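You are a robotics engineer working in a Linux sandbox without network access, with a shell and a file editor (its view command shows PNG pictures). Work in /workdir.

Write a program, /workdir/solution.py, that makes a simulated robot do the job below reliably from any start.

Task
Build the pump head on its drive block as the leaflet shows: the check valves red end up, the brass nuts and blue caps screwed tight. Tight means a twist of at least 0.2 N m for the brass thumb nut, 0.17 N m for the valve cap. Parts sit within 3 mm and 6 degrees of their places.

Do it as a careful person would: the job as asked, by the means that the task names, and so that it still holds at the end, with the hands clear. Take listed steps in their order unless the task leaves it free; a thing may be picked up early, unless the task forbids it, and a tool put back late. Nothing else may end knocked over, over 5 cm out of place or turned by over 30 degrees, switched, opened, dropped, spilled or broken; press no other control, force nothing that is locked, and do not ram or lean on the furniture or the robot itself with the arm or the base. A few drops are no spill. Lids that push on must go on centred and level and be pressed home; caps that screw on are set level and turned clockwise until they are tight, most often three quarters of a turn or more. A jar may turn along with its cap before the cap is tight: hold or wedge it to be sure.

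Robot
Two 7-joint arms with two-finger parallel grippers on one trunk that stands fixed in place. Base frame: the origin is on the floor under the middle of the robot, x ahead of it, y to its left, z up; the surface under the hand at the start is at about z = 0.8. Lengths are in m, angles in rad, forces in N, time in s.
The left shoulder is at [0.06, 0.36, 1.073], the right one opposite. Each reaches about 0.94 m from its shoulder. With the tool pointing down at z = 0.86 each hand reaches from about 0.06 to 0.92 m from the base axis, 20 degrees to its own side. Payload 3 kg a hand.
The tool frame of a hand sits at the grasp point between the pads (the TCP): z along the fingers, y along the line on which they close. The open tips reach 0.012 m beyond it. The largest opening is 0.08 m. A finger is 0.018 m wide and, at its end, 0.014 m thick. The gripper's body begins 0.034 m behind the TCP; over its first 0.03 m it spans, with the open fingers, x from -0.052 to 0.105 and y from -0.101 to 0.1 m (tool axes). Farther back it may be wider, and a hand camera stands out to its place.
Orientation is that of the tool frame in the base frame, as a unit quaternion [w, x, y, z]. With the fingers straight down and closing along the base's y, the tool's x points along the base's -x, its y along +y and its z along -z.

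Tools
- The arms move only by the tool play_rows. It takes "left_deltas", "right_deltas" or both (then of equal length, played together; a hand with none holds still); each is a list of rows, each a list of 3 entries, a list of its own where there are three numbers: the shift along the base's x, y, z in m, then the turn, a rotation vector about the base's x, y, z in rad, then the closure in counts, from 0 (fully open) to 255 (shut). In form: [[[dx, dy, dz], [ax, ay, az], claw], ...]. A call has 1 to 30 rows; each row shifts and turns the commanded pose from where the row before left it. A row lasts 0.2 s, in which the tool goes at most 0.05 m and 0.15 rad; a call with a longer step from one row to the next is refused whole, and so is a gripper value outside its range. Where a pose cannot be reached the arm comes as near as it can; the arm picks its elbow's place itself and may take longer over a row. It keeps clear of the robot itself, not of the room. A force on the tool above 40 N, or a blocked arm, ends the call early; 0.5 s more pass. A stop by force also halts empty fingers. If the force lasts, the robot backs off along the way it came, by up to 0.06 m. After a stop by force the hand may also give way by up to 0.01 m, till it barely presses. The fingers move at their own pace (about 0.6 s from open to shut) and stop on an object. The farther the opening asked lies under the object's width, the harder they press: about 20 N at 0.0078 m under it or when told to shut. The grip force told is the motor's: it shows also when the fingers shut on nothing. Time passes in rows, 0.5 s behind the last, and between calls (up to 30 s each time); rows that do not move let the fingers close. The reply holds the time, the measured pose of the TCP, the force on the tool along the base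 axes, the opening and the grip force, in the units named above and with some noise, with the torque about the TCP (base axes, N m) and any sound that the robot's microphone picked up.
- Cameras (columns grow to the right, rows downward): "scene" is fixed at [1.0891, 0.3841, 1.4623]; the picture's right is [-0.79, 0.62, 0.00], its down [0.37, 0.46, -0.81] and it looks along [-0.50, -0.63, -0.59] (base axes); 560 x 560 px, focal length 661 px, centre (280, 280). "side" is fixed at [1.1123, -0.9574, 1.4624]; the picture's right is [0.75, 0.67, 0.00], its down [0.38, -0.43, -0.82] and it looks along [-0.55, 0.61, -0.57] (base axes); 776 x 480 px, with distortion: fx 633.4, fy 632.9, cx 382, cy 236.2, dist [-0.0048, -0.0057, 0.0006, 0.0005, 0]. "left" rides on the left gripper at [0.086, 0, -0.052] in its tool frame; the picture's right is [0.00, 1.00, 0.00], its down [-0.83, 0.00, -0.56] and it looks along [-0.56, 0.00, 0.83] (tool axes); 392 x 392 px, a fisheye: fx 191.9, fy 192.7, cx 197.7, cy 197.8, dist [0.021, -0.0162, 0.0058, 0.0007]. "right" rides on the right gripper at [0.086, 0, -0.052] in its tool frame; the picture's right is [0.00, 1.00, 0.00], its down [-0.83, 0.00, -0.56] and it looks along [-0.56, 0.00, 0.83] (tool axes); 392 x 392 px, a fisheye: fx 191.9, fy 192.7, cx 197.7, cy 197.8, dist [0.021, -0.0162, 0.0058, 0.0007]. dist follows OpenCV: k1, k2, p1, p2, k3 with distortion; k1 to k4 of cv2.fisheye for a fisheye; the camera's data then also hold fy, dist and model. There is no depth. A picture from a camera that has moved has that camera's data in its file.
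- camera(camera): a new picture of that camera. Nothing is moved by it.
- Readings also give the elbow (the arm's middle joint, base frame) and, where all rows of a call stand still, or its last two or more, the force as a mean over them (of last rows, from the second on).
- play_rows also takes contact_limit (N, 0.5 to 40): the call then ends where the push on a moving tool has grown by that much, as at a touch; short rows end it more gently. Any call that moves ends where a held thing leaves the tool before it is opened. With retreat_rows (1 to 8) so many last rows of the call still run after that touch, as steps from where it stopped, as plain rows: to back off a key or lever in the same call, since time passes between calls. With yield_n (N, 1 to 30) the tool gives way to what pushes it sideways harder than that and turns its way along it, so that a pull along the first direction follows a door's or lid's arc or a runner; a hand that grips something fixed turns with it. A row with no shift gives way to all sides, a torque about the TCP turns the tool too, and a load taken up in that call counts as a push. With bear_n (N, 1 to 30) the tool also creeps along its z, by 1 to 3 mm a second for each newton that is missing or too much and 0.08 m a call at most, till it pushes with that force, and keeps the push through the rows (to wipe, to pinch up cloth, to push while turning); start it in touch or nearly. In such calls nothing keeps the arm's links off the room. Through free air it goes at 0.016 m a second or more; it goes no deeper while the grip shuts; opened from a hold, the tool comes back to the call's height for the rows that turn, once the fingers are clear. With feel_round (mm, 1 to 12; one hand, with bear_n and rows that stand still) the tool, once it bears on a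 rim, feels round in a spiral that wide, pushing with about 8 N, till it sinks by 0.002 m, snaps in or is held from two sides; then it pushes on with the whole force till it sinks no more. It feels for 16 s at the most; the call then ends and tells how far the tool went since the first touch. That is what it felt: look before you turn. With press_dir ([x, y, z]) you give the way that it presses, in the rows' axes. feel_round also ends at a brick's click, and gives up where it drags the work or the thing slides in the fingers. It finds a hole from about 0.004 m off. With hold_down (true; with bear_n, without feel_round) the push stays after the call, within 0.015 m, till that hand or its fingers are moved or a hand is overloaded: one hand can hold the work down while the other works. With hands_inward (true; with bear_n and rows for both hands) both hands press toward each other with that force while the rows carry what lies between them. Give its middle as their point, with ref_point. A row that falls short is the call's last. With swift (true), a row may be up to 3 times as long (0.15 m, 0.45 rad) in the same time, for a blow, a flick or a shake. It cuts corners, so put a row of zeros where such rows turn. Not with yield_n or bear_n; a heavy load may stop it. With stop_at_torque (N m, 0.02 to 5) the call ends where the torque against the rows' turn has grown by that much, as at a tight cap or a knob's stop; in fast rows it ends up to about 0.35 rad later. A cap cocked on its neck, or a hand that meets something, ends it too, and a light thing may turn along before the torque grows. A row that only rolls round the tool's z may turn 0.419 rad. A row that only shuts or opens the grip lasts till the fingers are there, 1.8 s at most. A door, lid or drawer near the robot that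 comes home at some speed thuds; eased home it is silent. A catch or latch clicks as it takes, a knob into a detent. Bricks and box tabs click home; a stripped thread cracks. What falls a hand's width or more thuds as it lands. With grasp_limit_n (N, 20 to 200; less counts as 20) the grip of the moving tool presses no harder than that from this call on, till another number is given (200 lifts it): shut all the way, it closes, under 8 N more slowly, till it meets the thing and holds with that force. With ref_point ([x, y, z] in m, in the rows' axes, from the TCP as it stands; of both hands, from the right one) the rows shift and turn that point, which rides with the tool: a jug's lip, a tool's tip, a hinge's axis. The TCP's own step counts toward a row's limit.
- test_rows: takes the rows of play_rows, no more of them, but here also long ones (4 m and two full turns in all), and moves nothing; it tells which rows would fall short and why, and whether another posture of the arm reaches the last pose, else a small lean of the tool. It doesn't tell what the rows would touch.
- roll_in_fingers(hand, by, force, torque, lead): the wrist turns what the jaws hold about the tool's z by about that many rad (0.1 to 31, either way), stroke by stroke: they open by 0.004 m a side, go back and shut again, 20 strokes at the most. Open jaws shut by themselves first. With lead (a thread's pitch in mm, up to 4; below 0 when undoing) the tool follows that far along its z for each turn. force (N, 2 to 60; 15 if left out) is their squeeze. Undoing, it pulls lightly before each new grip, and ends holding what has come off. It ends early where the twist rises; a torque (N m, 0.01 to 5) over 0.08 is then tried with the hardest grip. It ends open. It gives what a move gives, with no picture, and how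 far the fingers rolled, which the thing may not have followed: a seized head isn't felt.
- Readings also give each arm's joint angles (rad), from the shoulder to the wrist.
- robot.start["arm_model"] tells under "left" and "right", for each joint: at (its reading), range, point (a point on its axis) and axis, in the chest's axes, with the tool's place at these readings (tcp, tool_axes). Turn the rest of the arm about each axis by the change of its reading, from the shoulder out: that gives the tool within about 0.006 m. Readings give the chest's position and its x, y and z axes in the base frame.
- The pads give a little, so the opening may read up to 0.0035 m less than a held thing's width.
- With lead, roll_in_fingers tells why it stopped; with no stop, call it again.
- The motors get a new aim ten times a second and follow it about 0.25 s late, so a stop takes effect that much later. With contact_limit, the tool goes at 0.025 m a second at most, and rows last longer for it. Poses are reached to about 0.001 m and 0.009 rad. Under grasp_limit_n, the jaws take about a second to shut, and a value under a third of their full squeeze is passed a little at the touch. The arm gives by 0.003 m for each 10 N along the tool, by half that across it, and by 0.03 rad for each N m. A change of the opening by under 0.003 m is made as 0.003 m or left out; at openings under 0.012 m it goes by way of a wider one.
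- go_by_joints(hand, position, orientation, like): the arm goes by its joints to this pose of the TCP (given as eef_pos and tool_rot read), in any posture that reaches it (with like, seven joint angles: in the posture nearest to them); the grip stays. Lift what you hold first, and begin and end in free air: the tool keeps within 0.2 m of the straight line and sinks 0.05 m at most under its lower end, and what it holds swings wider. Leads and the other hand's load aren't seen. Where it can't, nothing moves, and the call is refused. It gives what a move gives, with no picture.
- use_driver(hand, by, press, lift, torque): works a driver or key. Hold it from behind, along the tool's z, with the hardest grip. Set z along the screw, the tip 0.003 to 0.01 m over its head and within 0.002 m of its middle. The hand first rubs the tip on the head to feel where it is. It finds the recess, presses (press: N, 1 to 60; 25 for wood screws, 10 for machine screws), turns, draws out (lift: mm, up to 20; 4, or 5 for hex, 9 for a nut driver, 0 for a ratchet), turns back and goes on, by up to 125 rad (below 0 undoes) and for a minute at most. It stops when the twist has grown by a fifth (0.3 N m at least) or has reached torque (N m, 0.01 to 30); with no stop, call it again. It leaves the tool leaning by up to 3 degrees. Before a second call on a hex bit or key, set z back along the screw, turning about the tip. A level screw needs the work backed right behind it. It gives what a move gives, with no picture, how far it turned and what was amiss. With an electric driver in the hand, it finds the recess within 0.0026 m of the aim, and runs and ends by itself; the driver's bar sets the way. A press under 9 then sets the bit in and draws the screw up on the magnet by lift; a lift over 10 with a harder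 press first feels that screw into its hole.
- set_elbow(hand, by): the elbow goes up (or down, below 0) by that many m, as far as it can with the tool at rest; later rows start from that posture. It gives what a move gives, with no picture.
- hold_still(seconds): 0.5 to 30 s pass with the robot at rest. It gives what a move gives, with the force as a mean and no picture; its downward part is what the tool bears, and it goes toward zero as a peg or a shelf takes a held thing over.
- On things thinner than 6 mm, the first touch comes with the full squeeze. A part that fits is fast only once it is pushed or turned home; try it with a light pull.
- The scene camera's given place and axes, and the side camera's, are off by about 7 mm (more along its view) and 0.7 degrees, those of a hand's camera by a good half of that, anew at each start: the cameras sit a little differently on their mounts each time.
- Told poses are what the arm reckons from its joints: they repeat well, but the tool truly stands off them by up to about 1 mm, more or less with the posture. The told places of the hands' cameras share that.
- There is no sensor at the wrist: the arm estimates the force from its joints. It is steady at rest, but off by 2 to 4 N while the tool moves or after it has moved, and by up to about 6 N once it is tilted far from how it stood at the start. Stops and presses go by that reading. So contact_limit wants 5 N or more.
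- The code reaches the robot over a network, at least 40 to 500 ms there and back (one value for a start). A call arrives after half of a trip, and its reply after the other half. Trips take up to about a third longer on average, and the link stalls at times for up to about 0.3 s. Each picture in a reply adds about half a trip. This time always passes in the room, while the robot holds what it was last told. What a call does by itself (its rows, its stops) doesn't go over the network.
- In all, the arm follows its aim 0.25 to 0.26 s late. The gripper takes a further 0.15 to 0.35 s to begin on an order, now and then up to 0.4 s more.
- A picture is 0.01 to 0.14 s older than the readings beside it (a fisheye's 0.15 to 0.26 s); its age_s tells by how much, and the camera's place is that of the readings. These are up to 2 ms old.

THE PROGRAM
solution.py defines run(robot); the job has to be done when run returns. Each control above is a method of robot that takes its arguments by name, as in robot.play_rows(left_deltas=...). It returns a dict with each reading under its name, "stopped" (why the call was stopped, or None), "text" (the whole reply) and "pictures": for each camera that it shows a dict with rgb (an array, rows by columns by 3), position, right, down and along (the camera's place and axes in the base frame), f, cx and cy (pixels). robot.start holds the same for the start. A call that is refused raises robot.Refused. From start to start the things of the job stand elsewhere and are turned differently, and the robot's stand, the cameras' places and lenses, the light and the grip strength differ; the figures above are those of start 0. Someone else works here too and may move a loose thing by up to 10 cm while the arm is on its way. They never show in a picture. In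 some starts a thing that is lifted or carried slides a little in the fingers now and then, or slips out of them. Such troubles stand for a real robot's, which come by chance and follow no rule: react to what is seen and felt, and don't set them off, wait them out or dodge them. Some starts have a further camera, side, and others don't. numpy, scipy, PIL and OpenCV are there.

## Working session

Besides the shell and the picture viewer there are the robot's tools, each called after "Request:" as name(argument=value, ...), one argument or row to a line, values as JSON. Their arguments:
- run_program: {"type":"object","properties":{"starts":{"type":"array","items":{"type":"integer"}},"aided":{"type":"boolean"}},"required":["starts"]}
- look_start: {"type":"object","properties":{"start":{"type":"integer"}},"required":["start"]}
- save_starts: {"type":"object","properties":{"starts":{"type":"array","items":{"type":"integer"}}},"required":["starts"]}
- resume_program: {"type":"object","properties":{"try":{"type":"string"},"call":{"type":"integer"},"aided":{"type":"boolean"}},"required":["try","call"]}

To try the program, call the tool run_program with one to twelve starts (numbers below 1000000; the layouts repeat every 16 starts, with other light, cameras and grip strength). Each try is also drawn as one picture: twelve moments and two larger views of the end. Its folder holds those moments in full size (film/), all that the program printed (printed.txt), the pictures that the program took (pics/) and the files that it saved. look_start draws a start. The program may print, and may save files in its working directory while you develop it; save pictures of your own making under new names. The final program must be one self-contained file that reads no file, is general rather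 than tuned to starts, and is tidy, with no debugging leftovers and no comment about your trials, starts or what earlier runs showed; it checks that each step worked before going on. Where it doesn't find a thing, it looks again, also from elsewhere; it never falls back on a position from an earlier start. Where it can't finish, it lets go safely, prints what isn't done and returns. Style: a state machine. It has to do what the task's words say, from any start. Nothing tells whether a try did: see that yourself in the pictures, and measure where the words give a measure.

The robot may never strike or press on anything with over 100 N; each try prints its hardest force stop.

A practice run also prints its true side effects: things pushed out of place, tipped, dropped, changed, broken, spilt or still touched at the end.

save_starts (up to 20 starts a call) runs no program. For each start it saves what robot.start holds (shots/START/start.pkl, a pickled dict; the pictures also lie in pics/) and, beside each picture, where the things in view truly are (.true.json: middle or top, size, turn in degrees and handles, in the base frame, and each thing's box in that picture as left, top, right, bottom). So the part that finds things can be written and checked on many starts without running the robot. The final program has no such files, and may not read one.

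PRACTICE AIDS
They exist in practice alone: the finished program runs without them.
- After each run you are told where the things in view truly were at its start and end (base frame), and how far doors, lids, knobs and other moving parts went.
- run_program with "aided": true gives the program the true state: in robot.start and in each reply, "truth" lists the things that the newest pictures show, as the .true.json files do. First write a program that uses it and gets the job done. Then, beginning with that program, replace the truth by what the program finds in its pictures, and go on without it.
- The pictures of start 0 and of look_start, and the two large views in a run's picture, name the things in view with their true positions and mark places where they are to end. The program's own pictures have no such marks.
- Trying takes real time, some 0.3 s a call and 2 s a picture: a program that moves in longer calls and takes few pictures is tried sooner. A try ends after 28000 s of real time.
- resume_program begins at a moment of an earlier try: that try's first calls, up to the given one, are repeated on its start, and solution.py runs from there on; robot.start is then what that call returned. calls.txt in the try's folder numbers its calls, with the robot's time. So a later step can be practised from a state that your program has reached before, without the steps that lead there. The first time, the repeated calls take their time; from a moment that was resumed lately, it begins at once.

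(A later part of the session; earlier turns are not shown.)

Request:
run_program(
  starts=[3,8,10,14,0,1,4,5,6,11,12,13],
  aided=true,
)

```text
start 3: the program ran to its end; ended at 1541 s after 974 calls; force stops 0; side effects: none; picture: runs/026_start3/film.png
truly, at the start (base frame, m): pump drive block middle [0.653, -0.193, 0.852], turned 108.0 degrees; wash plate middle [0.933, -0.281, 0.809], turned 15.0 degrees; pump head middle [0.628, -0.478, 0.821], turned 53.0 degrees; piston middle [0.574, -0.013, 0.839], turned 81.0 degrees; piston seal middle [0.726, 0.185, 0.804], turned 38.0 degrees; check valve middle [0.788, -0.029, 0.812], turned 64.0 degrees; piston middle [0.581, 0.032, 0.839], turned 81.0 degrees; piston seal middle [0.886, -0.021, 0.804], turned 0.0 degrees; check valve middle [0.847, 0.064, 0.812], turned -137.0 degrees; link capillary middle [0.672, 0.141, 0.823], turned 5.0 degrees; brass thumb nut middle [0.862, -0.19, 0.808], turned -14.0 degrees; valve cap middle [0.777, -0.104, 0.813], turned -104.0 degrees; brass thumb nut middle [0.477, -0.126, 0.808], turned -159.0 degrees; valve cap middle [0.796, -0.263, 0.813], turned 73.0 degrees; leaflet middle [0.428, -0.369, 0.933], turned 90.0 degrees; piston holder middle [0.586, 0.061, 0.81], turned 81.0 degrees
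truly, at the end (base frame, m): pump drive block middle [0.653, -0.193, 0.852], turned 108.0 degrees; wash plate middle [0.933, -0.281, 0.809], turned 15.0 degrees; pump head middle [0.628, -0.478, 0.821], turned 53.0 degrees; piston middle [0.579, -0.023, 0.853], turned 81.0 degrees; piston seal middle [0.721, 0.161, 0.804], turned 38.0 degrees; check valve middle [0.813, -0.033, 0.805], turned 82.0 degrees; piston middle [0.354, -0.061, 0.807], turned 29.0 degrees; piston seal middle [0.886, -0.021, 0.804], turned 0.0 degrees; check valve middle [0.835, 0.049, 0.812], turned -137.0 degrees; link capillary middle [0.686, 0.094, 0.806], turned 6.0 degrees; brass thumb nut middle [0.862, -0.19, 0.808], turned -14.0 degrees; valve cap middle [0.776, -0.104, 0.813], turned -104.0 degrees; brass thumb nut middle [0.528, -0.056, 0.808], turned -154.0 degrees; valve cap middle [0.796, -0.263, 0.813], turned 73.0 degrees; leaflet middle [0.43, -0.374, 0.933], turned 90.0 degrees
137 DEV skip wash plate
165 DEV skip piston seal
204 pick: the brass thumb nut is not between the fingers
228 pick: the brass thumb nut is not between the fingers
253 pick: the brass thumb nut is not between the fingers
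279 pick: the brass thumb nut is not between the fingers
304 pick: the brass thumb nut is not between the fingers
328 pick: the brass thumb nut is not between the fingers
353 pick: the brass thumb nut is not between the fingers
379 pick: the brass thumb nut is not between the fingers
402 pick: the brass thumb nut is not between the fingers
414 DEV skip brass thumb nut
426 pick: the brass thumb nut is not between the fingers
436 approach: the left arm has no clear way
437 approach: the left arm has no clear way
460 pick: the brass thumb nut is not between the fingers
484 pick: the brass thumb nut is not between the fingers
510 pick: the brass thumb nut is not between the fingers
517 search: the left arm fell short
540 pick: the brass thumb nut is not between the fingers
566 pick: the brass thumb nut is not between the fingers
578 DEV skip brass thumb nut
721 all parts are fitted

start 8: the program crashed; ended at 382 s after 298 calls; force stops 0; side effects: none; picture: runs/026_start8/film.png
truly, at the start (base frame, m): pump drive block middle [0.586, -0.167, 0.852], turned 53.0 degrees; wash plate middle [0.643, -0.487, 0.809], turned -42.0 degrees; pump head middle [0.816, -0.226, 0.821], turned 123.0 degrees; piston middle [0.588, 0.044, 0.839], turned 93.0 degrees; piston seal middle [0.592, -0.022, 0.804], turned 15.0 degrees; check valve middle [0.69, 0.146, 0.812], turned -27.0 degrees; piston middle [0.586, 0.089, 0.839], turned 93.0 degrees; piston seal middle [0.801, -0.102, 0.804], turned 163.0 degrees; check valve middle [0.459, 0.141, 0.812], turned 156.0 degrees; link capillary middle [0.67, 0.226, 0.823], turned -52.0 degrees; brass thumb nut middle [0.76, -0.039, 0.808], turned -146.0 degrees; valve cap middle [0.718, -0.103, 0.813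], turned -85.0 degrees; brass thumb nut middle [0.84, -0.024, 0.808], turned -119.0 degrees; valve cap middle [0.782, 0.074, 0.813], turned 51.0 degrees; leaflet middle [0.365, -0.398, 0.933], turned 89.0 degrees; piston holder middle [0.584, 0.119, 0.81], turned 93.0 degrees
truly, at the end (base frame, m): pump drive block middle [0.586, -0.167, 0.852], turned 53.0 degrees; wash plate middle [0.562, -0.521, 0.809], turned -41.0 degrees; pump head middle [0.816, -0.226, 0.821], turned 123.0 degrees; piston middle [0.589, 0.044, 0.839], turned 93.0 degrees; piston seal middle [0.592, -0.022, 0.804], turned 15.0 degrees; check valve middle [0.732, 0.16, 0.805], turned -69.0 degrees; piston middle [0.715, 0.144, 0.807], turned -161.0 degrees; piston seal middle [0.801, -0.102, 0.804], turned 163.0 degrees; check valve middle [0.459, 0.141, 0.812], turned 156.0 degrees; link capillary middle [0.67, 0.226, 0.823], turned -52.0 degrees; brass thumb nut middle [0.76, -0.039, 0.808], turned -146.0 degrees; valve cap middle [0.718, -0.103, 0.813], turned -85.0 degrees; brass thumb nut middle [0.84, -0.024, 0.808], turned -119.0 degrees; valve cap middle [0.782, 0.074, 0.813], turned 51.0 degrees; check valve holder middle [0.65, 0.01, 0.807], turned 90.0 degrees; piston holder middle [0.584, 0.119, 0.81], turned 93.0 degrees
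148 the wash plate is not where it was
202 pick: the piston seal is not between the fingers
Traceback (most recent call last):
  File "solution.py", line 2170, in run
    _run2(robot)
    ~~~~~^^^^^^^
  File "solution.py", line 2121, in run
    _run(robot)
    ~~~~^^^^^^^
  File "solution.py", line 2037, in run
    Job(robot).run()
    ~~~~~~~~~~~~~~^^
  File "solution.py", line 1483, in run
    state = state()
  File "solution.py", line 2115, in g
    return f(self)
  File "solution.py", line 1663, in search
    self.scene.check_stock(views, around(centre, 0.12), self.arm.held)
    ~~~~~~~~~~~~~~~~~~~~~~^^^^^^^^^^^^^^^^^^^^^^^^^^^^^^^^^^^^^^^^^^^^
  File "solution.py", line 856, in check_stock
    if self.measure(thing, views):
       ~~~~~~~~~~~~^^^^^^^^^^^^^^
  File "solution.py", line 807, in measure
    merit, found = ranked(try_guess(thing.shape, nudged(thing.pose, shift), views, self.others(thing), spread, 5.0)
                   ~~~~~~^^^^^^^^^^^^^^^^^^^^^^^^^^^^^^^^^^^^^^^^^^^^^^^^^^^^^^^^^^^^^^^^^^^^^^^^^^^^^^^^^^^^^^^^^^
  File "solution.py", line 737, in ranked
    return sorted(finds, key=lambda find: -find.merit)
  File "solution.py", line 807, in <genexpr>
    merit, found = ranked(try_guess(thing.shape, nudged(thing.pose, shift), views, self.others(thing), spread, 5.0)
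                          ~~~~~~~~~^^^^^^^^^^^^^^^^^^^^^^^^^^^^^^^^^^^^^^^^^^^^^^^^^^^^^^^^^^^^^^^^^^^^^^^^^^^^^^^^
  File "solution.py", line 715, in try_guess
    fit([thing], views, spread, reach, blockers)
    ~~~^^^^^^^^^^^^^^^^^^^^^^^^^^^^^^^^^^^^^^^^^
  File "solution.py", line 519, in fit
    match = Match(thing, view, blockers, span)
  File "solution.py", line 476, in __init__
    points, along, out, dark = thing.shape.outline(apply(inverse(thing.pose), eye))
                               ~~~~~~~~~~~~~~~~~~~^^^^^^^^^^^^^^^^^^^^^^^^^^^^^^^^^
  File "solution.py", line 219, in outline
    shown = ~self.hides(columns[0], eye, -0.0003)
                        ~~~~~~~^^^
IndexError: list index out of range

start 10: the program ran to its end; ended at 700 s after 611 calls; force stops 0; side effects: none; picture: runs/026_start10/film.png
truly, at the start (base frame, m): pump drive block middle [0.688, -0.203, 0.852], turned 176.0 degrees; wash plate middle [0.795, -0.473, 0.809], turned -56.0 degrees; pump head middle [0.667, -0.465, 0.821], turned 71.0 degrees; piston middle [0.574, -0.071, 0.839], turned 98.0 degrees; piston seal middle [0.731, -0.008, 0.804], turned -143.0 degrees; check valve middle [0.473, -0.09, 0.812], turned 159.0 degrees; piston middle [0.568, -0.027, 0.839], turned 98.0 degrees; piston seal middle [0.529, -0.124, 0.804], turned -25.0 degrees; check valve middle [0.489, 0.029, 0.812], turned 10.0 degrees; link capillary middle [0.507, -0.17, 0.823], turned 11.0 degrees; brass thumb nut middle [0.574, -0.476, 0.808], turned 58.0 degrees; valve cap middle [0.865, -0.252, 0.813], turned 99.0 degrees; brass thumb nut middle [0.744, -0.083, 0.808], turned -174.0 degrees; valve cap middle [0.716, -0.325, 0.813], turned -119.0 degrees;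 leaflet middle [0.38, -0.423, 0.933], turned 93.0 degrees; piston holder middle [0.563, 0.003, 0.81], turned 98.0 degrees
truly, at the end (base frame, m): pump drive block middle [0.688, -0.203, 0.852], turned 176.0 degrees; wash plate middle [0.784, -0.445, 0.809], turned -56.0 degrees; pump head middle [0.675, -0.469, 0.821], turned 71.0 degrees; piston middle [0.577, -0.159, 0.807], turned -24.0 degrees; piston seal middle [0.73, -0.008, 0.804], turned -143.0 degrees; check valve middle [0.495, -0.109, 0.805], turned -132.0 degrees; piston middle [0.625, -0.051, 0.807], turned -175.0 degrees; piston seal middle [0.544, -0.131, 0.804], turned -26.0 degrees; check valve middle [0.505, 0.029, 0.805], turned 89.0 degrees; link capillary middle [0.533, -0.175, 0.823], turned 11.0 degrees; brass thumb nut middle [0.587, -0.445, 0.808], turned 58.0 degrees; valve cap middle [0.82, -0.225, 0.812], turned 33.0 degrees; brass thumb nut middle [0.729, -0.116, 0.808], turned -174.0 degrees; valve cap middle [0.711, -0.299, 0.813], turned -119.0 degrees; leaflet middle [0.379, -0.423, 0.933], turned 93.0 degrees
456 all parts are fitted

start 14: the program crashed; ended at 375 s after 272 calls; force stops 0; side effects: none; picture: runs/026_start14/film.png
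truly, at the start (base frame, m): pump drive block middle [0.682, -0.243, 0.852], turned 105.0 degrees; wash plate middle [0.729, -0.471, 0.809], turned -50.0 degrees; pump head middle [0.623, -0.562, 0.821], turned -83.0 degrees; piston middle [0.61, -0.045, 0.839], turned 90.0 degrees; piston seal middle [0.53, -0.012, 0.804], turned -46.0 degrees; check valve middle [0.864, -0.117, 0.812], turned -82.0 degrees; piston middle [0.61, 0.0, 0.839], turned 90.0 degrees; piston seal middle [0.428, -0.016, 0.804], turned 123.0 degrees; check valve middle [0.719, 0.139, 0.812], turned 125.0 degrees; link capillary middle [0.665, 0.003, 0.823], turned -96.0 degrees; brass thumb nut middle [0.827, -0.304, 0.808], turned 122.0 degrees; valve cap middle [0.821, -0.076, 0.813], turned 82.0 degrees; brass thumb nut middle [0.547, -0.381, 0.808], turned 177.0 degrees; valve cap middle [0.831, -0.256, 0.813], turned 22.0 degrees; leaflet middle [0.416, -0.405, 0.933], turned 90.0 degrees; piston holder middle [0.61, 0.03, 0.81], turned 90.0 degrees
truly, at the end (base frame, m): pump drive block middle [0.682, -0.243, 0.852], turned 105.0 degrees; wash plate middle [0.728, -0.464, 0.809], turned -50.0 degrees; pump head middle [0.623, -0.562, 0.821], turned -83.0 degrees; piston middle [0.558, -0.146, 0.807], turned 38.0 degrees; piston seal middle [0.483, 0.007, 0.804], turned -45.0 degrees; check valve middle [0.864, -0.117, 0.812], turned -82.0 degrees; piston middle [0.608, 0.016, 0.827], turned 2.0 degrees; piston seal middle [0.428, -0.016, 0.804], turned 123.0 degrees; check valve middle [0.719, 0.139, 0.812], turned 125.0 degrees; link capillary middle [0.665, 0.003, 0.823], turned -96.0 degrees; brass thumb nut middle [0.827, -0.304, 0.808], turned 122.0 degrees; valve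 cap middle [0.821, -0.076, 0.813], turned 82.0 degrees; brass thumb nut middle [0.547, -0.381, 0.808], turned 177.0 degrees; valve cap middle [0.831, -0.256, 0.813], turned 22.0 degrees; check valve holder middle [0.718, -0.036, 0.807], turned 109.0 degrees; piston holder middle [0.61, 0.03, 0.81], turned 90.0 degrees
184 pick: the piston seal is not between the fingers
Traceback (most recent call last):
  File "solution.py", line 2170, in run
    _run2(robot)
    ~~~~~^^^^^^^
  File "solution.py", line 2121, in run
    _run(robot)
    ~~~~^^^^^^^
  File "solution.py", line 2037, in run
    Job(robot).run()
    ~~~~~~~~~~~~~~^^
  File "solution.py", line 1483, in run
    state = state()
  File "solution.py", line 2115, in g
    return f(self)
  File "solution.py", line 1663, in search
    self.scene.check_stock(views, around(centre, 0.12), self.arm.held)
    ~~~~~~~~~~~~~~~~~~~~~~^^^^^^^^^^^^^^^^^^^^^^^^^^^^^^^^^^^^^^^^^^^^
  File "solution.py", line 856, in check_stock
    if self.measure(thing, views):
       ~~~~~~~~~~~~^^^^^^^^^^^^^^
  File "solution.py", line 807, in measure
    merit, found = ranked(try_guess(thing.shape, nudged(thing.pose, shift), views, self.others(thing), spread, 5.0)
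                   ~~~~~~^^^^^^^^^^^^^^^^^^^^^^^^^^^^^^^^^^^^^^^^^^^^^^^^^^^^^^^^^^^^^^^^^^^^^^^^^^^^^^^^^^^^^^^^^^
  File "solution.py", line 737, in ranked
    return sorted(finds, key=lambda find: -find.merit)
  File "solution.py", line 807, in <genexpr>
    merit, found = ranked(try_guess(thing.shape, nudged(thing.pose, shift), views, self.others(thing), spread, 5.0)
                          ~~~~~~~~~^^^^^^^^^^^^^^^^^^^^^^^^^^^^^^^^^^^^^^^^^^^^^^^^^^^^^^^^^^^^^^^^^^^^^^^^^^^^^^^^
  File "solution.py", line 715, in try_guess
    fit([thing], views, spread, reach, blockers)
    ~~~^^^^^^^^^^^^^^^^^^^^^^^^^^^^^^^^^^^^^^^^^
  File "solution.py", line 519, in fit
    match = Match(thing, view, blockers, span)
  File "solution.py", line 476, in __init__
    points, along, out, dark = thing.shape.outline(apply(inverse(thing.pose), eye))
                               ~~~~~~~~~~~~~~~~~~~^^^^^^^^^^^^^^^^^^^^^^^^^^^^^^^^^
  File "solution.py", line 219, in outline
    shown = ~self.hides(columns[0], eye, -0.0003)
                        ~~~~~~~^^^
IndexError: list index out of range

start 0: the program ran to its end; ended at 1634 s after 1222 calls; force stops 0; side effects: none; picture: runs/026_start0/film.png
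truly, at the start (base frame, m): pump drive block middle [0.619, -0.279, 0.852], turned 94.0 degrees; wash plate middle [0.785, -0.438, 0.809], turned -46.0 degrees; pump head middle [0.604, -0.436, 0.821], turned 10.0 degrees; piston middle [0.595, -0.059, 0.839], turned 89.0 degrees; piston seal middle [0.702, 0.066, 0.804], turned -74.0 degrees; check valve middle [0.745, -0.029, 0.812], turned -171.0 degrees; piston middle [0.595, -0.014, 0.839], turned 89.0 degrees; piston seal middle [0.447, -0.086, 0.804], turned -173.0 degrees; check valve middle [0.464, 0.067, 0.812], turned -112.0 degrees; link capillary middle [0.48, -0.117, 0.823], turned -107.0 degrees; brass thumb nut middle [0.68, -0.01, 0.808], turned -44.0 degrees; valve cap middle [0.731, -0.246, 0.813], turned -17.0 degrees; brass thumb nut middle [0.52, -0.225, 0.808], turned -12.0 degrees; valve cap middle [0.803, -0.079, 0.813], turned -148.0 degrees; leaflet middle [0.395, -0.581, 0.933], turned 86.0 degrees; piston holder middle [0.596, 0.016, 0.81], turned 89.0 degrees
truly, at the end (base frame, m): pump drive block middle [0.616, -0.279, 0.852], turned 93.0 degrees; wash plate middle [0.617, -0.279, 0.859], turned 93.0 degrees; pump head middle [0.616, -0.278, 0.889], turned 93.0 degrees; piston middle [0.618, -0.304, 0.859], turned 62.0 degrees; piston seal middle [0.615, -0.254, 0.872], turned -101.0 degrees; check valve middle [0.618, -0.303, 0.908], turned 163.0 degrees; piston middle [0.615, -0.254, 0.859], turned 59.0 degrees; piston seal middle [0.618, -0.304, 0.872], turned 117.0 degrees; check valve middle [0.614, -0.254, 0.908], turned -153.0 degrees; link capillary middle [0.616, -0.278, 0.945], turned 93.0 degrees; brass thumb nut middle [0.612, -0.211, 0.904], turned -108.0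 degrees; valve cap middle [0.618, -0.303, 0.917], turned -38.0 degrees; brass thumb nut middle [0.62, -0.347, 0.904], turned -6.0 degrees; valve cap middle [0.615, -0.253, 0.917], turned 177.0 degrees; leaflet middle [0.395, -0.581, 0.933], turned 86.0 degrees
1048 all parts are fitted

start 1: the program ran to its end; ended at 2018 s after 1357 calls; force stops 0; side effects: none; picture: runs/026_start1/film.png
truly, at the start (base frame, m): pump drive block middle [0.665, -0.298, 0.852], turned -67.0 degrees; wash plate middle [0.819, -0.367, 0.809], turned 91.0 degrees; pump head middle [0.612, -0.525, 0.821], turned 67.0 degrees; piston middle [0.535, -0.092, 0.839], turned 124.0 degrees; piston seal middle [0.899, 0.036, 0.804], turned 69.0 degrees; check valve middle [0.827, -0.142, 0.812], turned 143.0 degrees; piston middle [0.51, -0.055, 0.839], turned 124.0 degrees; piston seal middle [0.927, -0.228, 0.804], turned 151.0 degrees; check valve middle [0.547, 0.198, 0.812], turned 43.0 degrees; link capillary middle [0.673, 0.132, 0.823], turned -164.0 degrees; brass thumb nut middle [0.727, -0.111, 0.808], turned 102.0 degrees; valve cap middle [0.902, 0.141, 0.813], turned -106.0 degrees; brass thumb nut middle [0.61, -0.036, 0.808], turned 127.0 degrees; valve cap middle [0.834, -0.22, 0.813], turned 128.0 degrees; leaflet middle [0.434, -0.412, 0.933], turned 89.0 degrees; piston holder middle [0.493, -0.03, 0.81], turned 124.0 degrees
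truly, at the end (base frame, m): pump drive block middle [0.665, -0.298, 0.852], turned -68.0 degrees; wash plate middle [0.665, -0.298, 0.859], turned 112.0 degrees; pump head middle [0.665, -0.298, 0.889], turned 112.0 degrees; piston middle [0.674, -0.321, 0.859], turned 97.0 degrees; piston seal middle [0.674, -0.321, 0.872], turned 75.0 degrees; check valve middle [0.674, -0.321, 0.908], turned 135.0 degrees; piston middle [0.655, -0.275, 0.859], turned 98.0 degrees; piston seal middle [0.655, -0.275, 0.872], turned 173.0 degrees; check valve middle [0.656, -0.275, 0.908], turned 6.0 degrees; link capillary middle [0.665, -0.298, 0.945], turned 112.0 degrees; brass thumb nut middle [0.69, -0.361, 0.904], turned 53.0 degrees; valve cap middle [0.656, -0.275, 0.917], turned -153.0 degrees; brass thumb nut middle [0.639, -0.235, 0.904], turned 63.0 degrees; valve cap middle [0.674, -0.321, 0.917], turned 86.0 degrees; leaflet middle [0.432, -0.412, 0.933], turned 88.0 degrees
1153 all parts are fitted

start 4: the program ran to its end; ended at 1814 s after 1342 calls; force stops 0; side effects: none; picture: runs/026_start4/film.png
truly, at the start (base frame, m): pump drive block middle [0.555, -0.261, 0.852], turned -91.0 degrees; wash plate middle [0.821, -0.315, 0.809], turned -161.0 degrees; pump head middle [0.654, -0.557, 0.821], turned 23.0 degrees; piston middle [0.559, -0.075, 0.839], turned 86.0 degrees; piston seal middle [0.465, -0.174, 0.804], turned -35.0 degrees; check valve middle [0.668, -0.202, 0.812], turned 37.0 degrees; piston middle [0.562, -0.03, 0.839], turned 86.0 degrees; piston seal middle [0.744, 0.087, 0.804], turned -83.0 degrees; check valve middle [0.504, 0.053, 0.812], turned 88.0 degrees; link capillary middle [0.663, 0.11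, 0.823], turned -92.0 degrees; brass thumb nut middle [0.754, -0.141, 0.808], turned 75.0 degrees; valve cap middle [0.449, -0.233, 0.813], turned 165.0 degrees; brass thumb nut middle [0.832, -0.184, 0.808], turned 8.0 degrees; valve cap middle [0.475, -0.037, 0.813], turned -94.0 degrees; piston holder middle [0.564, 0.0, 0.81], turned 86.0 degrees; leaflet middle [0.381, -0.512, 0.933], turned 90.0 degrees
truly, at the end (base frame, m): pump drive block middle [0.555, -0.261, 0.852], turned -91.0 degrees; wash plate middle [0.556, -0.26, 0.859], turned -91.0 degrees; pump head middle [0.556, -0.26, 0.889], turned 89.0 degrees; piston middle [0.555, -0.286, 0.859], turned 74.0 degrees; piston seal middle [0.556, -0.236, 0.872], turned 8.0 degrees; check valve middle [0.555, -0.285, 0.908], turned 50.0 degrees; piston middle [0.556, -0.236, 0.859], turned 74.0 degrees; piston seal middle [0.555, -0.286, 0.872], turned -174.0 degrees; check valve middle [0.556, -0.235, 0.908], turned 56.0 degrees; link capillary middle [0.556, -0.26, 0.945], turned -91.0 degrees; brass thumb nut middle [0.554, -0.329, 0.904], turned 36.0 degrees; valve cap middle [0.556, -0.235, 0.917], turned 147.0 degrees; brass thumb nut middle [0.557, -0.193, 0.904], turned -29.0 degrees; valve cap middle [0.555, -0.285, 0.917], turned -155.0 degrees; leaflet middle [0.381, -0.512, 0.933], turned 90.0 degrees
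198 pick: the piston seal is not between the fingers
1146 all parts are fitted

start 5: the program ran to its end; ended at 2094 s after 1430 calls; force stops 1, the hardest at 43 N; side effects: none; picture: runs/026_start5/film.png
truly, at the start (base frame, m): pump drive block middle [0.67, -0.13, 0.852], turned 90.0 degrees; wash plate middle [0.809, -0.452, 0.809], turned 177.0 degrees; pump head middle [0.608, -0.398, 0.821], turned 108.0 degrees; piston middle [0.646, 0.03, 0.839], turned 91.0 degrees; piston seal middle [0.553, 0.08, 0.804], turned 142.0 degrees; check valve middle [0.772, -0.093, 0.812], turned 150.0 degrees; piston middle [0.645, 0.075, 0.839], turned 91.0 degrees; piston seal middle [0.768, 0.209, 0.804], turned 153.0 degrees; check valve middle [0.728, 0.122, 0.812], turned -152.0 degrees; link capillary middle [0.853, 0.061, 0.823], turned 71.0 degrees; brass thumb nut middle [0.553, -0.113, 0.808], turned -176.0 degrees; valve cap middle [0.787, -0.153, 0.813], turned -4.0 degrees; brass thumb nut middle [0.774, -0.005, 0.808], turned -145.0 degrees; valve cap middle [0.825, -0.073, 0.813], turned -9.0 degrees; leaflet middle [0.433, -0.417, 0.933], turned 94.0 degrees; piston holder middle [0.645, 0.105, 0.81], turned 91.0 degrees
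truly, at the end (base frame, m): pump drive block middle [0.669, -0.131, 0.852], turned 89.0 degrees; wash plate middle [0.669, -0.131, 0.859], turned -92.0 degrees; pump head middle [0.669, -0.131, 0.889], turned 89.0 degrees; piston middle [0.668, -0.155, 0.859], turned 79.0 degrees; piston seal middle [0.668, -0.155, 0.872], turned 110.0 degrees; check valve middle [0.668, -0.155, 0.908], turned 59.0 degrees; piston middle [0.669, -0.106, 0.859], turned 78.0 degrees; piston seal middle [0.669, -0.106, 0.872], turned 122.0 degrees; check valve middle [0.67, -0.106, 0.908], turned 177.0 degrees; link capillary middle [0.669, -0.13, 0.945], turned -91.0 degrees; brass thumb nut middle [0.667, -0.199, 0.904], turned 159.0 degrees; valve cap middle [0.669, -0.156, 0.917], turned -13.0 degrees; brass thumb nut middle [0.67, -0.063, 0.904], turned 145.0 degrees; valve cap middle [0.67, -0.106, 0.917], turned -112.0 degrees; leaflet middle [0.433, -0.417, 0.933], turned 94.0 degrees
484 tighten: the right wrist did not get round (stopped in row 12 (right hand): the force on the tool passed its limit at 43 N (the readings are from after the stop); the commanded pose is now the measured one)
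1222 all parts are fitted

start 6: the program ran to its end; ended at 1696 s after 1346 calls; force stops 0; side effects: none; picture: runs/026_start6/film.png
truly, at the start (base frame, m): pump drive block middle [0.724, 0.131, 0.852], turned -90.0 degrees; wash plate middle [0.763, 0.414, 0.809], turned 8.0 degrees; pump head middle [0.596, 0.345, 0.821], turned -115.0 degrees; piston middle [0.779, -0.05, 0.839], turned -90.0 degrees; piston seal middle [0.565, -0.165, 0.804], turned -60.0 degrees; check valve middle [0.58, 0.094, 0.812], turned 138.0 degrees; piston middle [0.779, -0.095, 0.839], turned -90.0 degrees; piston seal middle [0.859, -0.194, 0.804], turned -153.0 degrees; check valve middle [0.632, -0.27, 0.812], turned -57.0 degrees; link capillary middle [0.531, -0.091, 0.823], turned 158.0 degrees; brass thumb nut middle [0.448, 0.083, 0.808], turned 107.0 degrees; valve cap middle [0.816, 0.046, 0.813], turned 86.0 degrees; brass thumb nut middle [0.513, 0.136, 0.808], turned 174.0 degrees; valve cap middle [0.531, 0.046, 0.813], turned 118.0 degrees; check valve holder middle [0.7, -0.06, 0.807], turned -90.0 degrees; piston holder middle [0.779, -0.125, 0.81], turned -90.0 degrees
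truly, at the end (base frame, m): pump drive block middle [0.723, 0.131, 0.852], turned -91.0 degrees; wash plate middle [0.724, 0.131, 0.859], turned -91.0 degrees; pump head middle [0.724, 0.131, 0.889], turned -91.0 degrees; piston middle [0.723, 0.106, 0.859], turned -76.0 degrees; piston seal middle [0.723, 0.106, 0.872], turned -31.0 degrees; check valve middle [0.724, 0.106, 0.908], turned 152.0 degrees; piston middle [0.724, 0.156, 0.859], turned -60.0 degrees; piston seal middle [0.724, 0.156, 0.872], turned -109.0 degrees; check valve middle [0.724, 0.156, 0.908], turned -28.0 degrees; link capillary middle [0.724, 0.131, 0.945], turned -91.0 degrees; brass thumb nut middle [0.725, 0.199, 0.904], turned 81.0 degrees; valve cap middle [0.724, 0.156, 0.917], turned 77.0 degrees; brass thumb nut middle [0.722, 0.063, 0.904], turned 150.0 degrees; valve cap middle [0.724, 0.106, 0.917], turned 105.0 degrees
1149 all parts are fitted

start 11: the program ran to its end; ended at 1097 s after 791 calls; force stops 0; side effects: none; picture: runs/026_start11/film.png
truly, at the start (base frame, m): pump drive block middle [0.544, -0.11, 0.852], turned 4.0 degrees; wash plate middle [0.803, -0.198, 0.809], turned 156.0 degrees; pump head middle [0.834, -0.11, 0.821], turned -179.0 degrees; piston middle [0.62, 0.033, 0.839], turned 97.0 degrees; piston seal middle [0.684, 0.203, 0.804], turned 6.0 degrees; check valve middle [0.73, -0.102, 0.812], turned -147.0 degrees; piston middle [0.615, 0.078, 0.839], turned 97.0 degrees; piston seal middle [0.793, -0.04, 0.804], turned 47.0 degrees; check valve middle [0.741, 0.033, 0.812], turned 109.0 degrees; link capillary middle [0.877, -0.037, 0.823], turned -42.0 degrees; brass thumb nut middle [0.641, -0.228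, 0.808], turned 105.0 degrees; valve cap middle [0.69, -0.113, 0.813], turned -33.0 degrees; brass thumb nut middle [0.67, -0.341, 0.808], turned 17.0 degrees; valve cap middle [0.482, 0.104, 0.813], turned -8.0 degrees; leaflet middle [0.421, -0.414, 0.933], turned 89.0 degrees; piston holder middle [0.611, 0.108, 0.81], turned 97.0 degrees
truly, at the end (base frame, m): pump drive block middle [0.544, -0.11, 0.852], turned 4.0 degrees; wash plate middle [0.544, -0.11, 0.859], turned 4.0 degrees; pump head middle [0.544, -0.11, 0.889], turned 4.0 degrees; piston middle [0.519, -0.112, 0.859], turned 77.0 degrees; piston seal middle [0.57, -0.108, 0.873], turned -36.0 degrees; check valve middle [0.73, -0.102, 0.812], turned -147.0 degrees; piston middle [0.57, -0.108, 0.859], turned 79.0 degrees; piston seal middle [0.519, -0.112, 0.873], turned -54.0 degrees; check valve middle [0.741, 0.033, 0.812], turned 109.0 degrees; link capillary middle [0.877, -0.037, 0.823], turned -42.0 degrees; brass thumb nut middle [0.641, -0.228, 0.808], turned 105.0 degrees; valve cap middle [0.69, -0.113, 0.813], turned -33.0 degrees; brass thumb nut middle [0.67, -0.341, 0.808], turned 17.0 degrees; valve cap middle [0.482, 0.104, 0.813], turned -8.0 degrees; leaflet middle [0.421, -0.414, 0.933], turned 89.0 degrees
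172 carry: the right arm did not get through (stopped in row 5 (right hand): the held thing left the tool; the commanded pose is now the measured one)
340 the drive block is not where it was
356 the drive block is not where it was
372 the drive block is not where it was
388 the drive block is not where it was
404 the drive block is not where it was
420 the drive block is not where it was
437 the drive block is not where it was
453 the drive block is not where it was
469 the drive block is not where it was
485 the drive block is not where it was
501 the drive block is not where it was
518 the drive block is not where it was
534 the drive block is not where it was
550 the drive block is not where it was
566 the drive block is not where it was
571 not done: a pump head is not fitted
571 not done: a brass thumb nut is not fitted
571 not done: a brass thumb nut is not fitted
571 not done: a check valve is not fitted
571 not done: a check valve is not fitted
571 not done: a valve cap is not fitted
571 not done: a valve cap is not fitted
571 not done: a link capillary is not fitted

start 12: the program crashed; ended at 405 s after 317 calls; force stops 0; side effects: pump seal0 is still touched; picture: runs/026_start12/film.png
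truly, at the start (base frame, m): pump drive block middle [0.677, -0.166, 0.852], turned -65.0 degrees; wash plate middle [0.884, -0.432, 0.809], turned 9.0 degrees; pump head middle [0.626, -0.497, 0.821], turned 15.0 degrees; piston middle [0.61, 0.005, 0.839], turned 90.0 degrees; piston seal middle [0.526, -0.092, 0.804], turned 8.0 degrees; check valve middle [0.805, -0.099, 0.812], turned 140.0 degrees; piston middle [0.61, 0.05, 0.839], turned 90.0 degrees; piston seal middle [0.758, 0.064, 0.804], turned -38.0 degrees; check valve middle [0.676, 0.112, 0.812], turned -161.0 degrees; link capillary middle [0.548, 0.056, 0.823], turned 167.0 degrees; brass thumb nut middle [0.734, -0.375, 0.808], turned 105.0 degrees; valve cap middle [0.934, -0.301, 0.813], turned 20.0 degrees; brass thumb nut middle [0.759, -0.316, 0.808], turned -28.0 degrees; valve cap middle [0.87, -0.129, 0.813], turned 119.0 degrees; leaflet middle [0.415, -0.415, 0.933], turned 91.0 degrees; piston holder middle [0.61, 0.08, 0.81], turned 90.0 degrees
truly, at the end (base frame, m): pump drive block middle [0.677, -0.166, 0.852], turned -65.0 degrees; wash plate middle [0.813, -0.414, 0.816], turned -10.0 degrees; pump head middle [0.626, -0.497, 0.821], turned 15.0 degrees; piston middle [0.688, -0.188, 0.859], turned 59.0 degrees; piston seal middle [0.688, -0.189, 0.935], turned 3.0 degrees; check valve middle [0.805, -0.099, 0.812], turned 140.0 degrees; piston middle [0.666, -0.143, 0.859], turned 71.0 degrees; piston seal middle [0.758, 0.064, 0.804], turned -38.0 degrees; check valve middle [0.676, 0.112, 0.812], turned -161.0 degrees; link capillary middle [0.548, 0.056, 0.823], turned 167.0 degrees; brass thumb nut middle [0.734, -0.375, 0.808], turned 105.0 degrees; valve cap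 middle [0.934, -0.301, 0.813], turned 20.0 degrees; brass thumb nut middle [0.759, -0.316, 0.808], turned -28.0 degrees; valve cap middle [0.87, -0.129, 0.813], turned 119.0 degrees; check valve holder middle [0.7, 0.01, 0.807], turned 90.0 degrees; piston holder middle [0.61, 0.08, 0.81], turned 90.0 degrees
98 carry: the right arm did not get through (stopped in row 5 (right hand): the held thing left the tool; the commanded pose is now the measured one)
200 set_down: the right arm did not get through (stopped in row 7 (right hand): the held thing left the tool; the commanded pose is now the measured one)
212 DEV skip wash plate
Traceback (most recent call last):
  File "solution.py", line 2170, in run
    _run2(robot)
    ~~~~~^^^^^^^
  File "solution.py", line 2121, in run
    _run(robot)
    ~~~~^^^^^^^
  File "solution.py", line 2037, in run
    Job(robot).run()
    ~~~~~~~~~~~~~~^^
  File "solution.py", line 1483, in run
    state = state()
  File "solution.py", line 2115, in g
    return f(self)
  File "solution.py", line 1836, in carry
    return self.insert if self.measure_place(views) else self.lose(self.scene.block)
                          ~~~~~~~~~~~~~~~~~~^^^^^^^
  File "solution.py", line 1842, in measure_place
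    base, self.offset = self.scene.all_of(self.fitting.base)[0], np.zeros(3)
                        ~~~~~~~~~~~~~~~~~~~~~~~~~~~~~~~~~~~~^^^
IndexError: list index out of range

start 13: the program ran to its end; ended at 1721 s after 1445 calls; force stops 3, the hardest at 71 N; side effects: none; picture: runs/026_start13/film.png
truly, at the start (base frame, m): pump drive block middle [0.601, -0.089, 0.852], turned 142.0 degrees; wash plate middle [0.705, -0.243, 0.809], turned 9.0 degrees; pump head middle [0.675, -0.368, 0.821], turned 90.0 degrees; piston middle [0.587, 0.089, 0.839], turned 94.0 degrees; piston seal middle [0.74, 0.267, 0.804], turned 23.0 degrees; check valve middle [0.534, 0.172, 0.812], turned 151.0 degrees; piston middle [0.584, 0.134, 0.839], turned 94.0 degrees; piston seal middle [0.499, 0.197, 0.804], turned 176.0 degrees; check valve middle [0.437, 0.163, 0.812], turned 50.0 degrees; link capillary middle [0.683, 0.256, 0.823], turned -51.0 degrees; brass thumb nut middle [0.505, -0.381, 0.808], turned 52.0 degrees; valve cap middle [0.791, -0.048, 0.813], turned 158.0 degrees; brass thumb nut middle [0.552, -0.33, 0.808], turned 2.0 degrees; valve cap middle [0.865, 0.169, 0.813], turned 152.0 degrees; piston holder middle [0.582, 0.164, 0.81], turned 94.0 degrees; leaflet middle [0.365, -0.315, 0.933], turned 90.0 degrees
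truly, at the end (base frame, m): pump drive block middle [0.6, -0.089, 0.852], turned 142.0 degrees; wash plate middle [0.6, -0.088, 0.859], turned 143.0 degrees; pump head middle [0.6, -0.089, 0.889], turned 142.0 degrees; piston middle [0.682, -0.023, 0.807], turned 53.0 degrees; piston seal middle [0.58, -0.073, 0.872], turned 31.0 degrees; check valve middle [0.62, -0.104, 0.908], turned 69.0 degrees; piston middle [0.62, -0.104, 0.859], turned 73.0 degrees; piston seal middle [0.62, -0.104, 0.872], turned 155.0 degrees; check valve middle [0.58, -0.073, 0.908], turned 13.0 degrees; link capillary middle [0.6, -0.088, 0.945], turned -37.0 degrees; brass thumb nut middle [0.546, -0.047, 0.904], turned -71.0 degrees; valve cap middle [0.62, -0.104, 0.917], turned 117.0 degrees; brass thumb nut middle [0.653, -0.13, 0.905], turned 74.0 degrees; valve cap middle [0.58, -0.073, 0.917], turned 105.0 degrees; leaflet middle [0.365, -0.315, 0.933], turned 90.0 degrees
97 carry: the right arm did not get through (stopped in row 8 (right hand): the held thing left the tool; the commanded pose is now the measured one)
145 DEV skip piston
196 pick: the piston seal is not between the fingers
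354 carry: the right arm did not get through (stopped in row 10 (right hand): the held thing left the tool; the commanded pose is now the measured one)
380 the brass thumb nut has slid in the fingers
1229 not done: a brass thumb nut was not felt to be fast
1229 all parts are fitted
```

```bash
cd /workdir; sed -n '/ 16[0-9] CARRY/,/ 19[0-9] /p' runs/026_start11/log.txt | cut -c1-210 | head -30; echo ...; awk '$1>=300 && $1<=375' runs/026_start11/log.txt | cut -c1-210
```

```text
...
 301   hold [-0.02 -0.38  0.  ] sup 0.58 w 0.0132 [#104] <true [ 0.9 -1.   0.3] z0.93 yaw-35 tilt0>
 301     slide 0.59 [-0.1  0.   0. ] [0. 0. 0.]
 303   hold [-0.19 -0.25 -0.1 ] sup 0.58 w 0.0132 [#105] <true [ 0.9 -1.2 -0.3] z0.93 yaw-35 tilt0>
 303     slide 0.57 [-0.1  0.   0. ] [ 0. -0.  0.]
 305   hold [-0.17 -0.07 -0.11] sup 0.52 w 0.0132 [#106] <true [ 0.6 -0.8 -0.2] z0.93 yaw-35 tilt0>
 305     slide 0.52 [-0.1 -0.  -0. ] [-0.  0.  0.]
 305   measure drive block [-0.2 -0.1  0.2] merit 0.69 [#104 #105 #106] <true [ 0.8 -0.7 -0.7] z0.8 yaw4 tilt0>
 305   offset 0.8122 [-0.0005 -0.0002  0.    ] <true [ 0.6 -0.8 -0.2] z0.93 yaw-35 tilt0>
 305 INSERT t589 piston seal@[ 0.5674 -0.1072  0.9298]/-41.0 
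 309   hold [-0.12 -0.11 -0.05] sup 0.56 w 0.0132 [#107] <true [ 0.6 -1.5  0.5] z0.896 yaw-35 tilt0>
 309     slide 0.57 [-0.1 -0.2  0. ] [ 0. -0.  0.]
 309   over sup 0.68 #107 <true [ 0.8 -0.7 -0.5] z0.8 yaw4 tilt0>
 310   insert 0.0687 0.4000 <true [ 0.6 -1.2 -0.1] z0.868 yaw-35 tilt1>
 310 LET_GO t598 piston seal@[ 0.5674 -0.1077  0.8687]/-40.9 
 311 INSPECT t599 piston seal@[ 0.5677 -0.1077  0.869 ]/-40.9 
 319   measure drive block [-0.1 -0.   0.3] merit 0.67 [#108 #109 #110] <true [ 0.7 -0.6 -0.8] z0.8 yaw4 tilt0>
 319   offset 0.7918 [-0.0004 -0.0002  0.    ] <true [ 2.2 -0.3 -0.4] z0.868 yaw-36 tilt0>
 319   seated 0.6958 [0.001  0.0002 0.0007] [#108 #109 #110] <true [ 2.2 -0.3 -0.4] z0.868 yaw-36 tilt0>
 319 PLAN t612  
 319 APPROACH t612 pump head@[ 0.8325 -0.1097  0.8   ]/1.3 right [ 0.825 -0.11   0.822  0.023  0.2    0.   ] spot None
 325   measure pump head [0.2 0.9 0.7] merit 0.76 [#111 #112 #113] <true [ 1.2 -1.2 -0.7] z0.8 yaw-179 tilt0>
 325 PICK t625 pump head@[ 0.8328 -0.1088  0.8   ]/1.3 
 330   between sup 0.58 #114 <true [ 1.2 -1.2 -0. ] z0.8 yaw-179 tilt0>
 333   hold [-0.03 -0.03 -0.24] sup 0.74 w 0.032 [#115] <true [ 1.2 -1.1  0.4] z0.825 yaw-179 tilt0>
 333     slide 0.74 [-0.  -0.  -0.1] [ 0.  -0.1  0. ]
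 333 CARRY t637 pump head@[ 0.8326 -0.1089  0.8246]/1.3 
 336   hold [ 0.    0.06 -0.2 ] sup 0.75 w 0.032 [#116] <true [ 0.8 -1.   0.2] z0.93 yaw4 tilt0>
 336     slide 0.75 [-0.1  0.   0.1] [ 0.   0.1 -0. ]
 338   hold [-0.04  0.06 -0.19] sup 0.74 w 0.032 [#117] <true [ 0.8 -0.2 -0.2] z0.93 yaw4 tilt0>
 338     slide 0.74 [-0.  0.  0.] [-0.  0. -0.]
 340   hold [ 0.02  0.06 -0.23] sup 0.75 w 0.032 [#118] <true [ 0.8 -0.7 -0.4] z0.93 yaw4 tilt0>
 340     slide 0.75 [-0.1  0.   0.1] [-0.   0.1 -0. ]
 340   measure drive block [-0.4 -0.2 -0.2] merit 0.27 [#116 #117 #118] <true [ 1.1 -0.4 -0.3] z0.8 yaw4 tilt0>
 340 !! the drive block is not where it was
 340 SEARCH t652 pump head@[ 0.5422 -0.1092  0.9304]/-176.2 
 350   measure drive block [ 0.3 -0.2  0.8] merit 0.35 [#120 #121 #122 #123] <true [ 0.3 -0.4 -1.3] z0.8 yaw4 tilt0>
 350   block [0.22[ 0.465 -0.302] 0.21[ 0.544 -0.109] 0.14[ 0.465 -0.267]] <true [ 0.1 -0.1  0.5] z0.897 yaw4 tilt6>
 350   measure drive block [-0.4 -0.3 -3.4] merit 0.13 [#120 #121 #122 #123] <true [ 79.  192.1   2.9] z0.8 yaw4 tilt0>
 350   measure drive block [-0.4 -0.1  0.8] merit 0.36 [#120 #121 #122 #123] <true [ 0.3 -0.4 -1.3] z0.8 yaw4 tilt0>
 350   measure drive block [-0.1 -2.8 -2. ] merit 0.00 [#120 #121 #122 #123] <true [ 78.6 159.8   1.5] z0.8 yaw4 tilt0>
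 350   measure brass thumb nut [ 0.1  0.2 -0.2] merit 0.75 [#120 #121 #122 #123] <true [ 0.5 -0.1 -0.3] z0.8 yaw105 tilt0>
 350 CARRY t669 pump head@[ 0.6579 -0.1609  0.9046]/-176.0 
 352   hold [-0.07  0.03 -0.18] sup 0.75 w 0.032 [#124] <true [ 0.8 -1.   0.1] z0.931 yaw4 tilt1>
 352     slide 0.75 [-0.1 -0.   0.1] [0.  0.1 0. ]
 354   hold [-0.09  0.05 -0.17] sup 0.74 w 0.032 [#125] <true [ 0.8 -0.6  0.4] z0.93 yaw4 tilt0>
 354     slide 0.74 [-0.  -0.   0.1] [-0.  0.  0.]
 356   hold [-0.02  0.04 -0.19] sup 0.75 w 0.032 [#126] <true [0.9 0.  0.5] z0.93 yaw4 tilt0>
 356     slide 0.76 [-0.  0. -0.] [-0. -0. -0.]
 356   measure drive block [-0.3  0.1 -0.3] merit 0.27 [#124 #125 #126] <true [ 1.  -0.7 -0.2] z0.8 yaw4 tilt0>
 356 !! the drive block is not where it was
 356 SEARCH t682 pump head@[ 0.5421 -0.1089  0.9305]/-176.1 
 366   measure drive block [ 0.2 -0.1  0.2] merit 0.27 [#128 #129 #130 #131] <true [ 0.4 -0.4 -0.7] z0.8 yaw4 tilt0>
 366   block [0.22[ 0.465 -0.302] 0.17[ 0.536 -0.11 ] 0.15[ 0.505 -0.112]] <true [ 0.3 -0.7  0.2] z0.936 yaw4 tilt6>
 366   measure drive block [-0.1  0.4 -3. ] merit 0.14 [#128 #129 #130 #131] <true [ 78.9 191.4   2.5] z0.8 yaw4 tilt0>
 366   measure drive block [7.  0.2 0.1] merit 0.26 [#128 #129 #130 #131] <true [ 0.4 -0.4 -0.6] z0.8 yaw4 tilt0>
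 366   measure drive block [-0.1 -0.9  0.7] merit 0.17 [#128 #129 #130 #131] <true [38.5  2.5 -1.2] z0.8 yaw4 tilt0>
 366   measure brass thumb nut [-0.2  0.1 -0. ] merit 0.59 [#128 #129 #130 #131] <true [ 0.7 -0.2 -0.5] z0.8 yaw105 tilt0>
 366 CARRY t698 pump head@[ 0.6797 -0.1023  0.9439]/-176.3 
 368   hold [-0.09  0.03 -0.14] sup 0.75 w 0.032 [#132] <true [ 0.3  0.1 -0.2] z0.93 yaw4 tilt0>
 368     slide 0.75 [-0.1  0.  -0.2] [-0.  -0.1 -0. ]
 370   hold [-0.12  0.05 -0.13] sup 0.74 w 0.032 [#133] <true [ 1.3 -0.8  0.6] z0.93 yaw4 tilt0>
 370     slide 0.74 [-0.1 -0.   0.1] [0.  0.1 0. ]
 372   hold [-0.03  0.06 -0.17] sup 0.76 w 0.032 [#134] <true [ 0.4 -0.1 -0.6] z0.93 yaw4 tilt0>
 372     slide 0.76 [-0.1 -0.   0.1] [0.  0.1 0. ]
 372   measure drive block [-0.2 -0.   0. ] merit 0.29 [#132 #133 #134] <true [ 0.9 -0.6 -0.5] z0.8 yaw4 tilt0>
 372 !! the drive block is not where it was
 372 SEARCH t712 pump head@[ 0.5426 -0.1088  0.9306]/-176.2 
```

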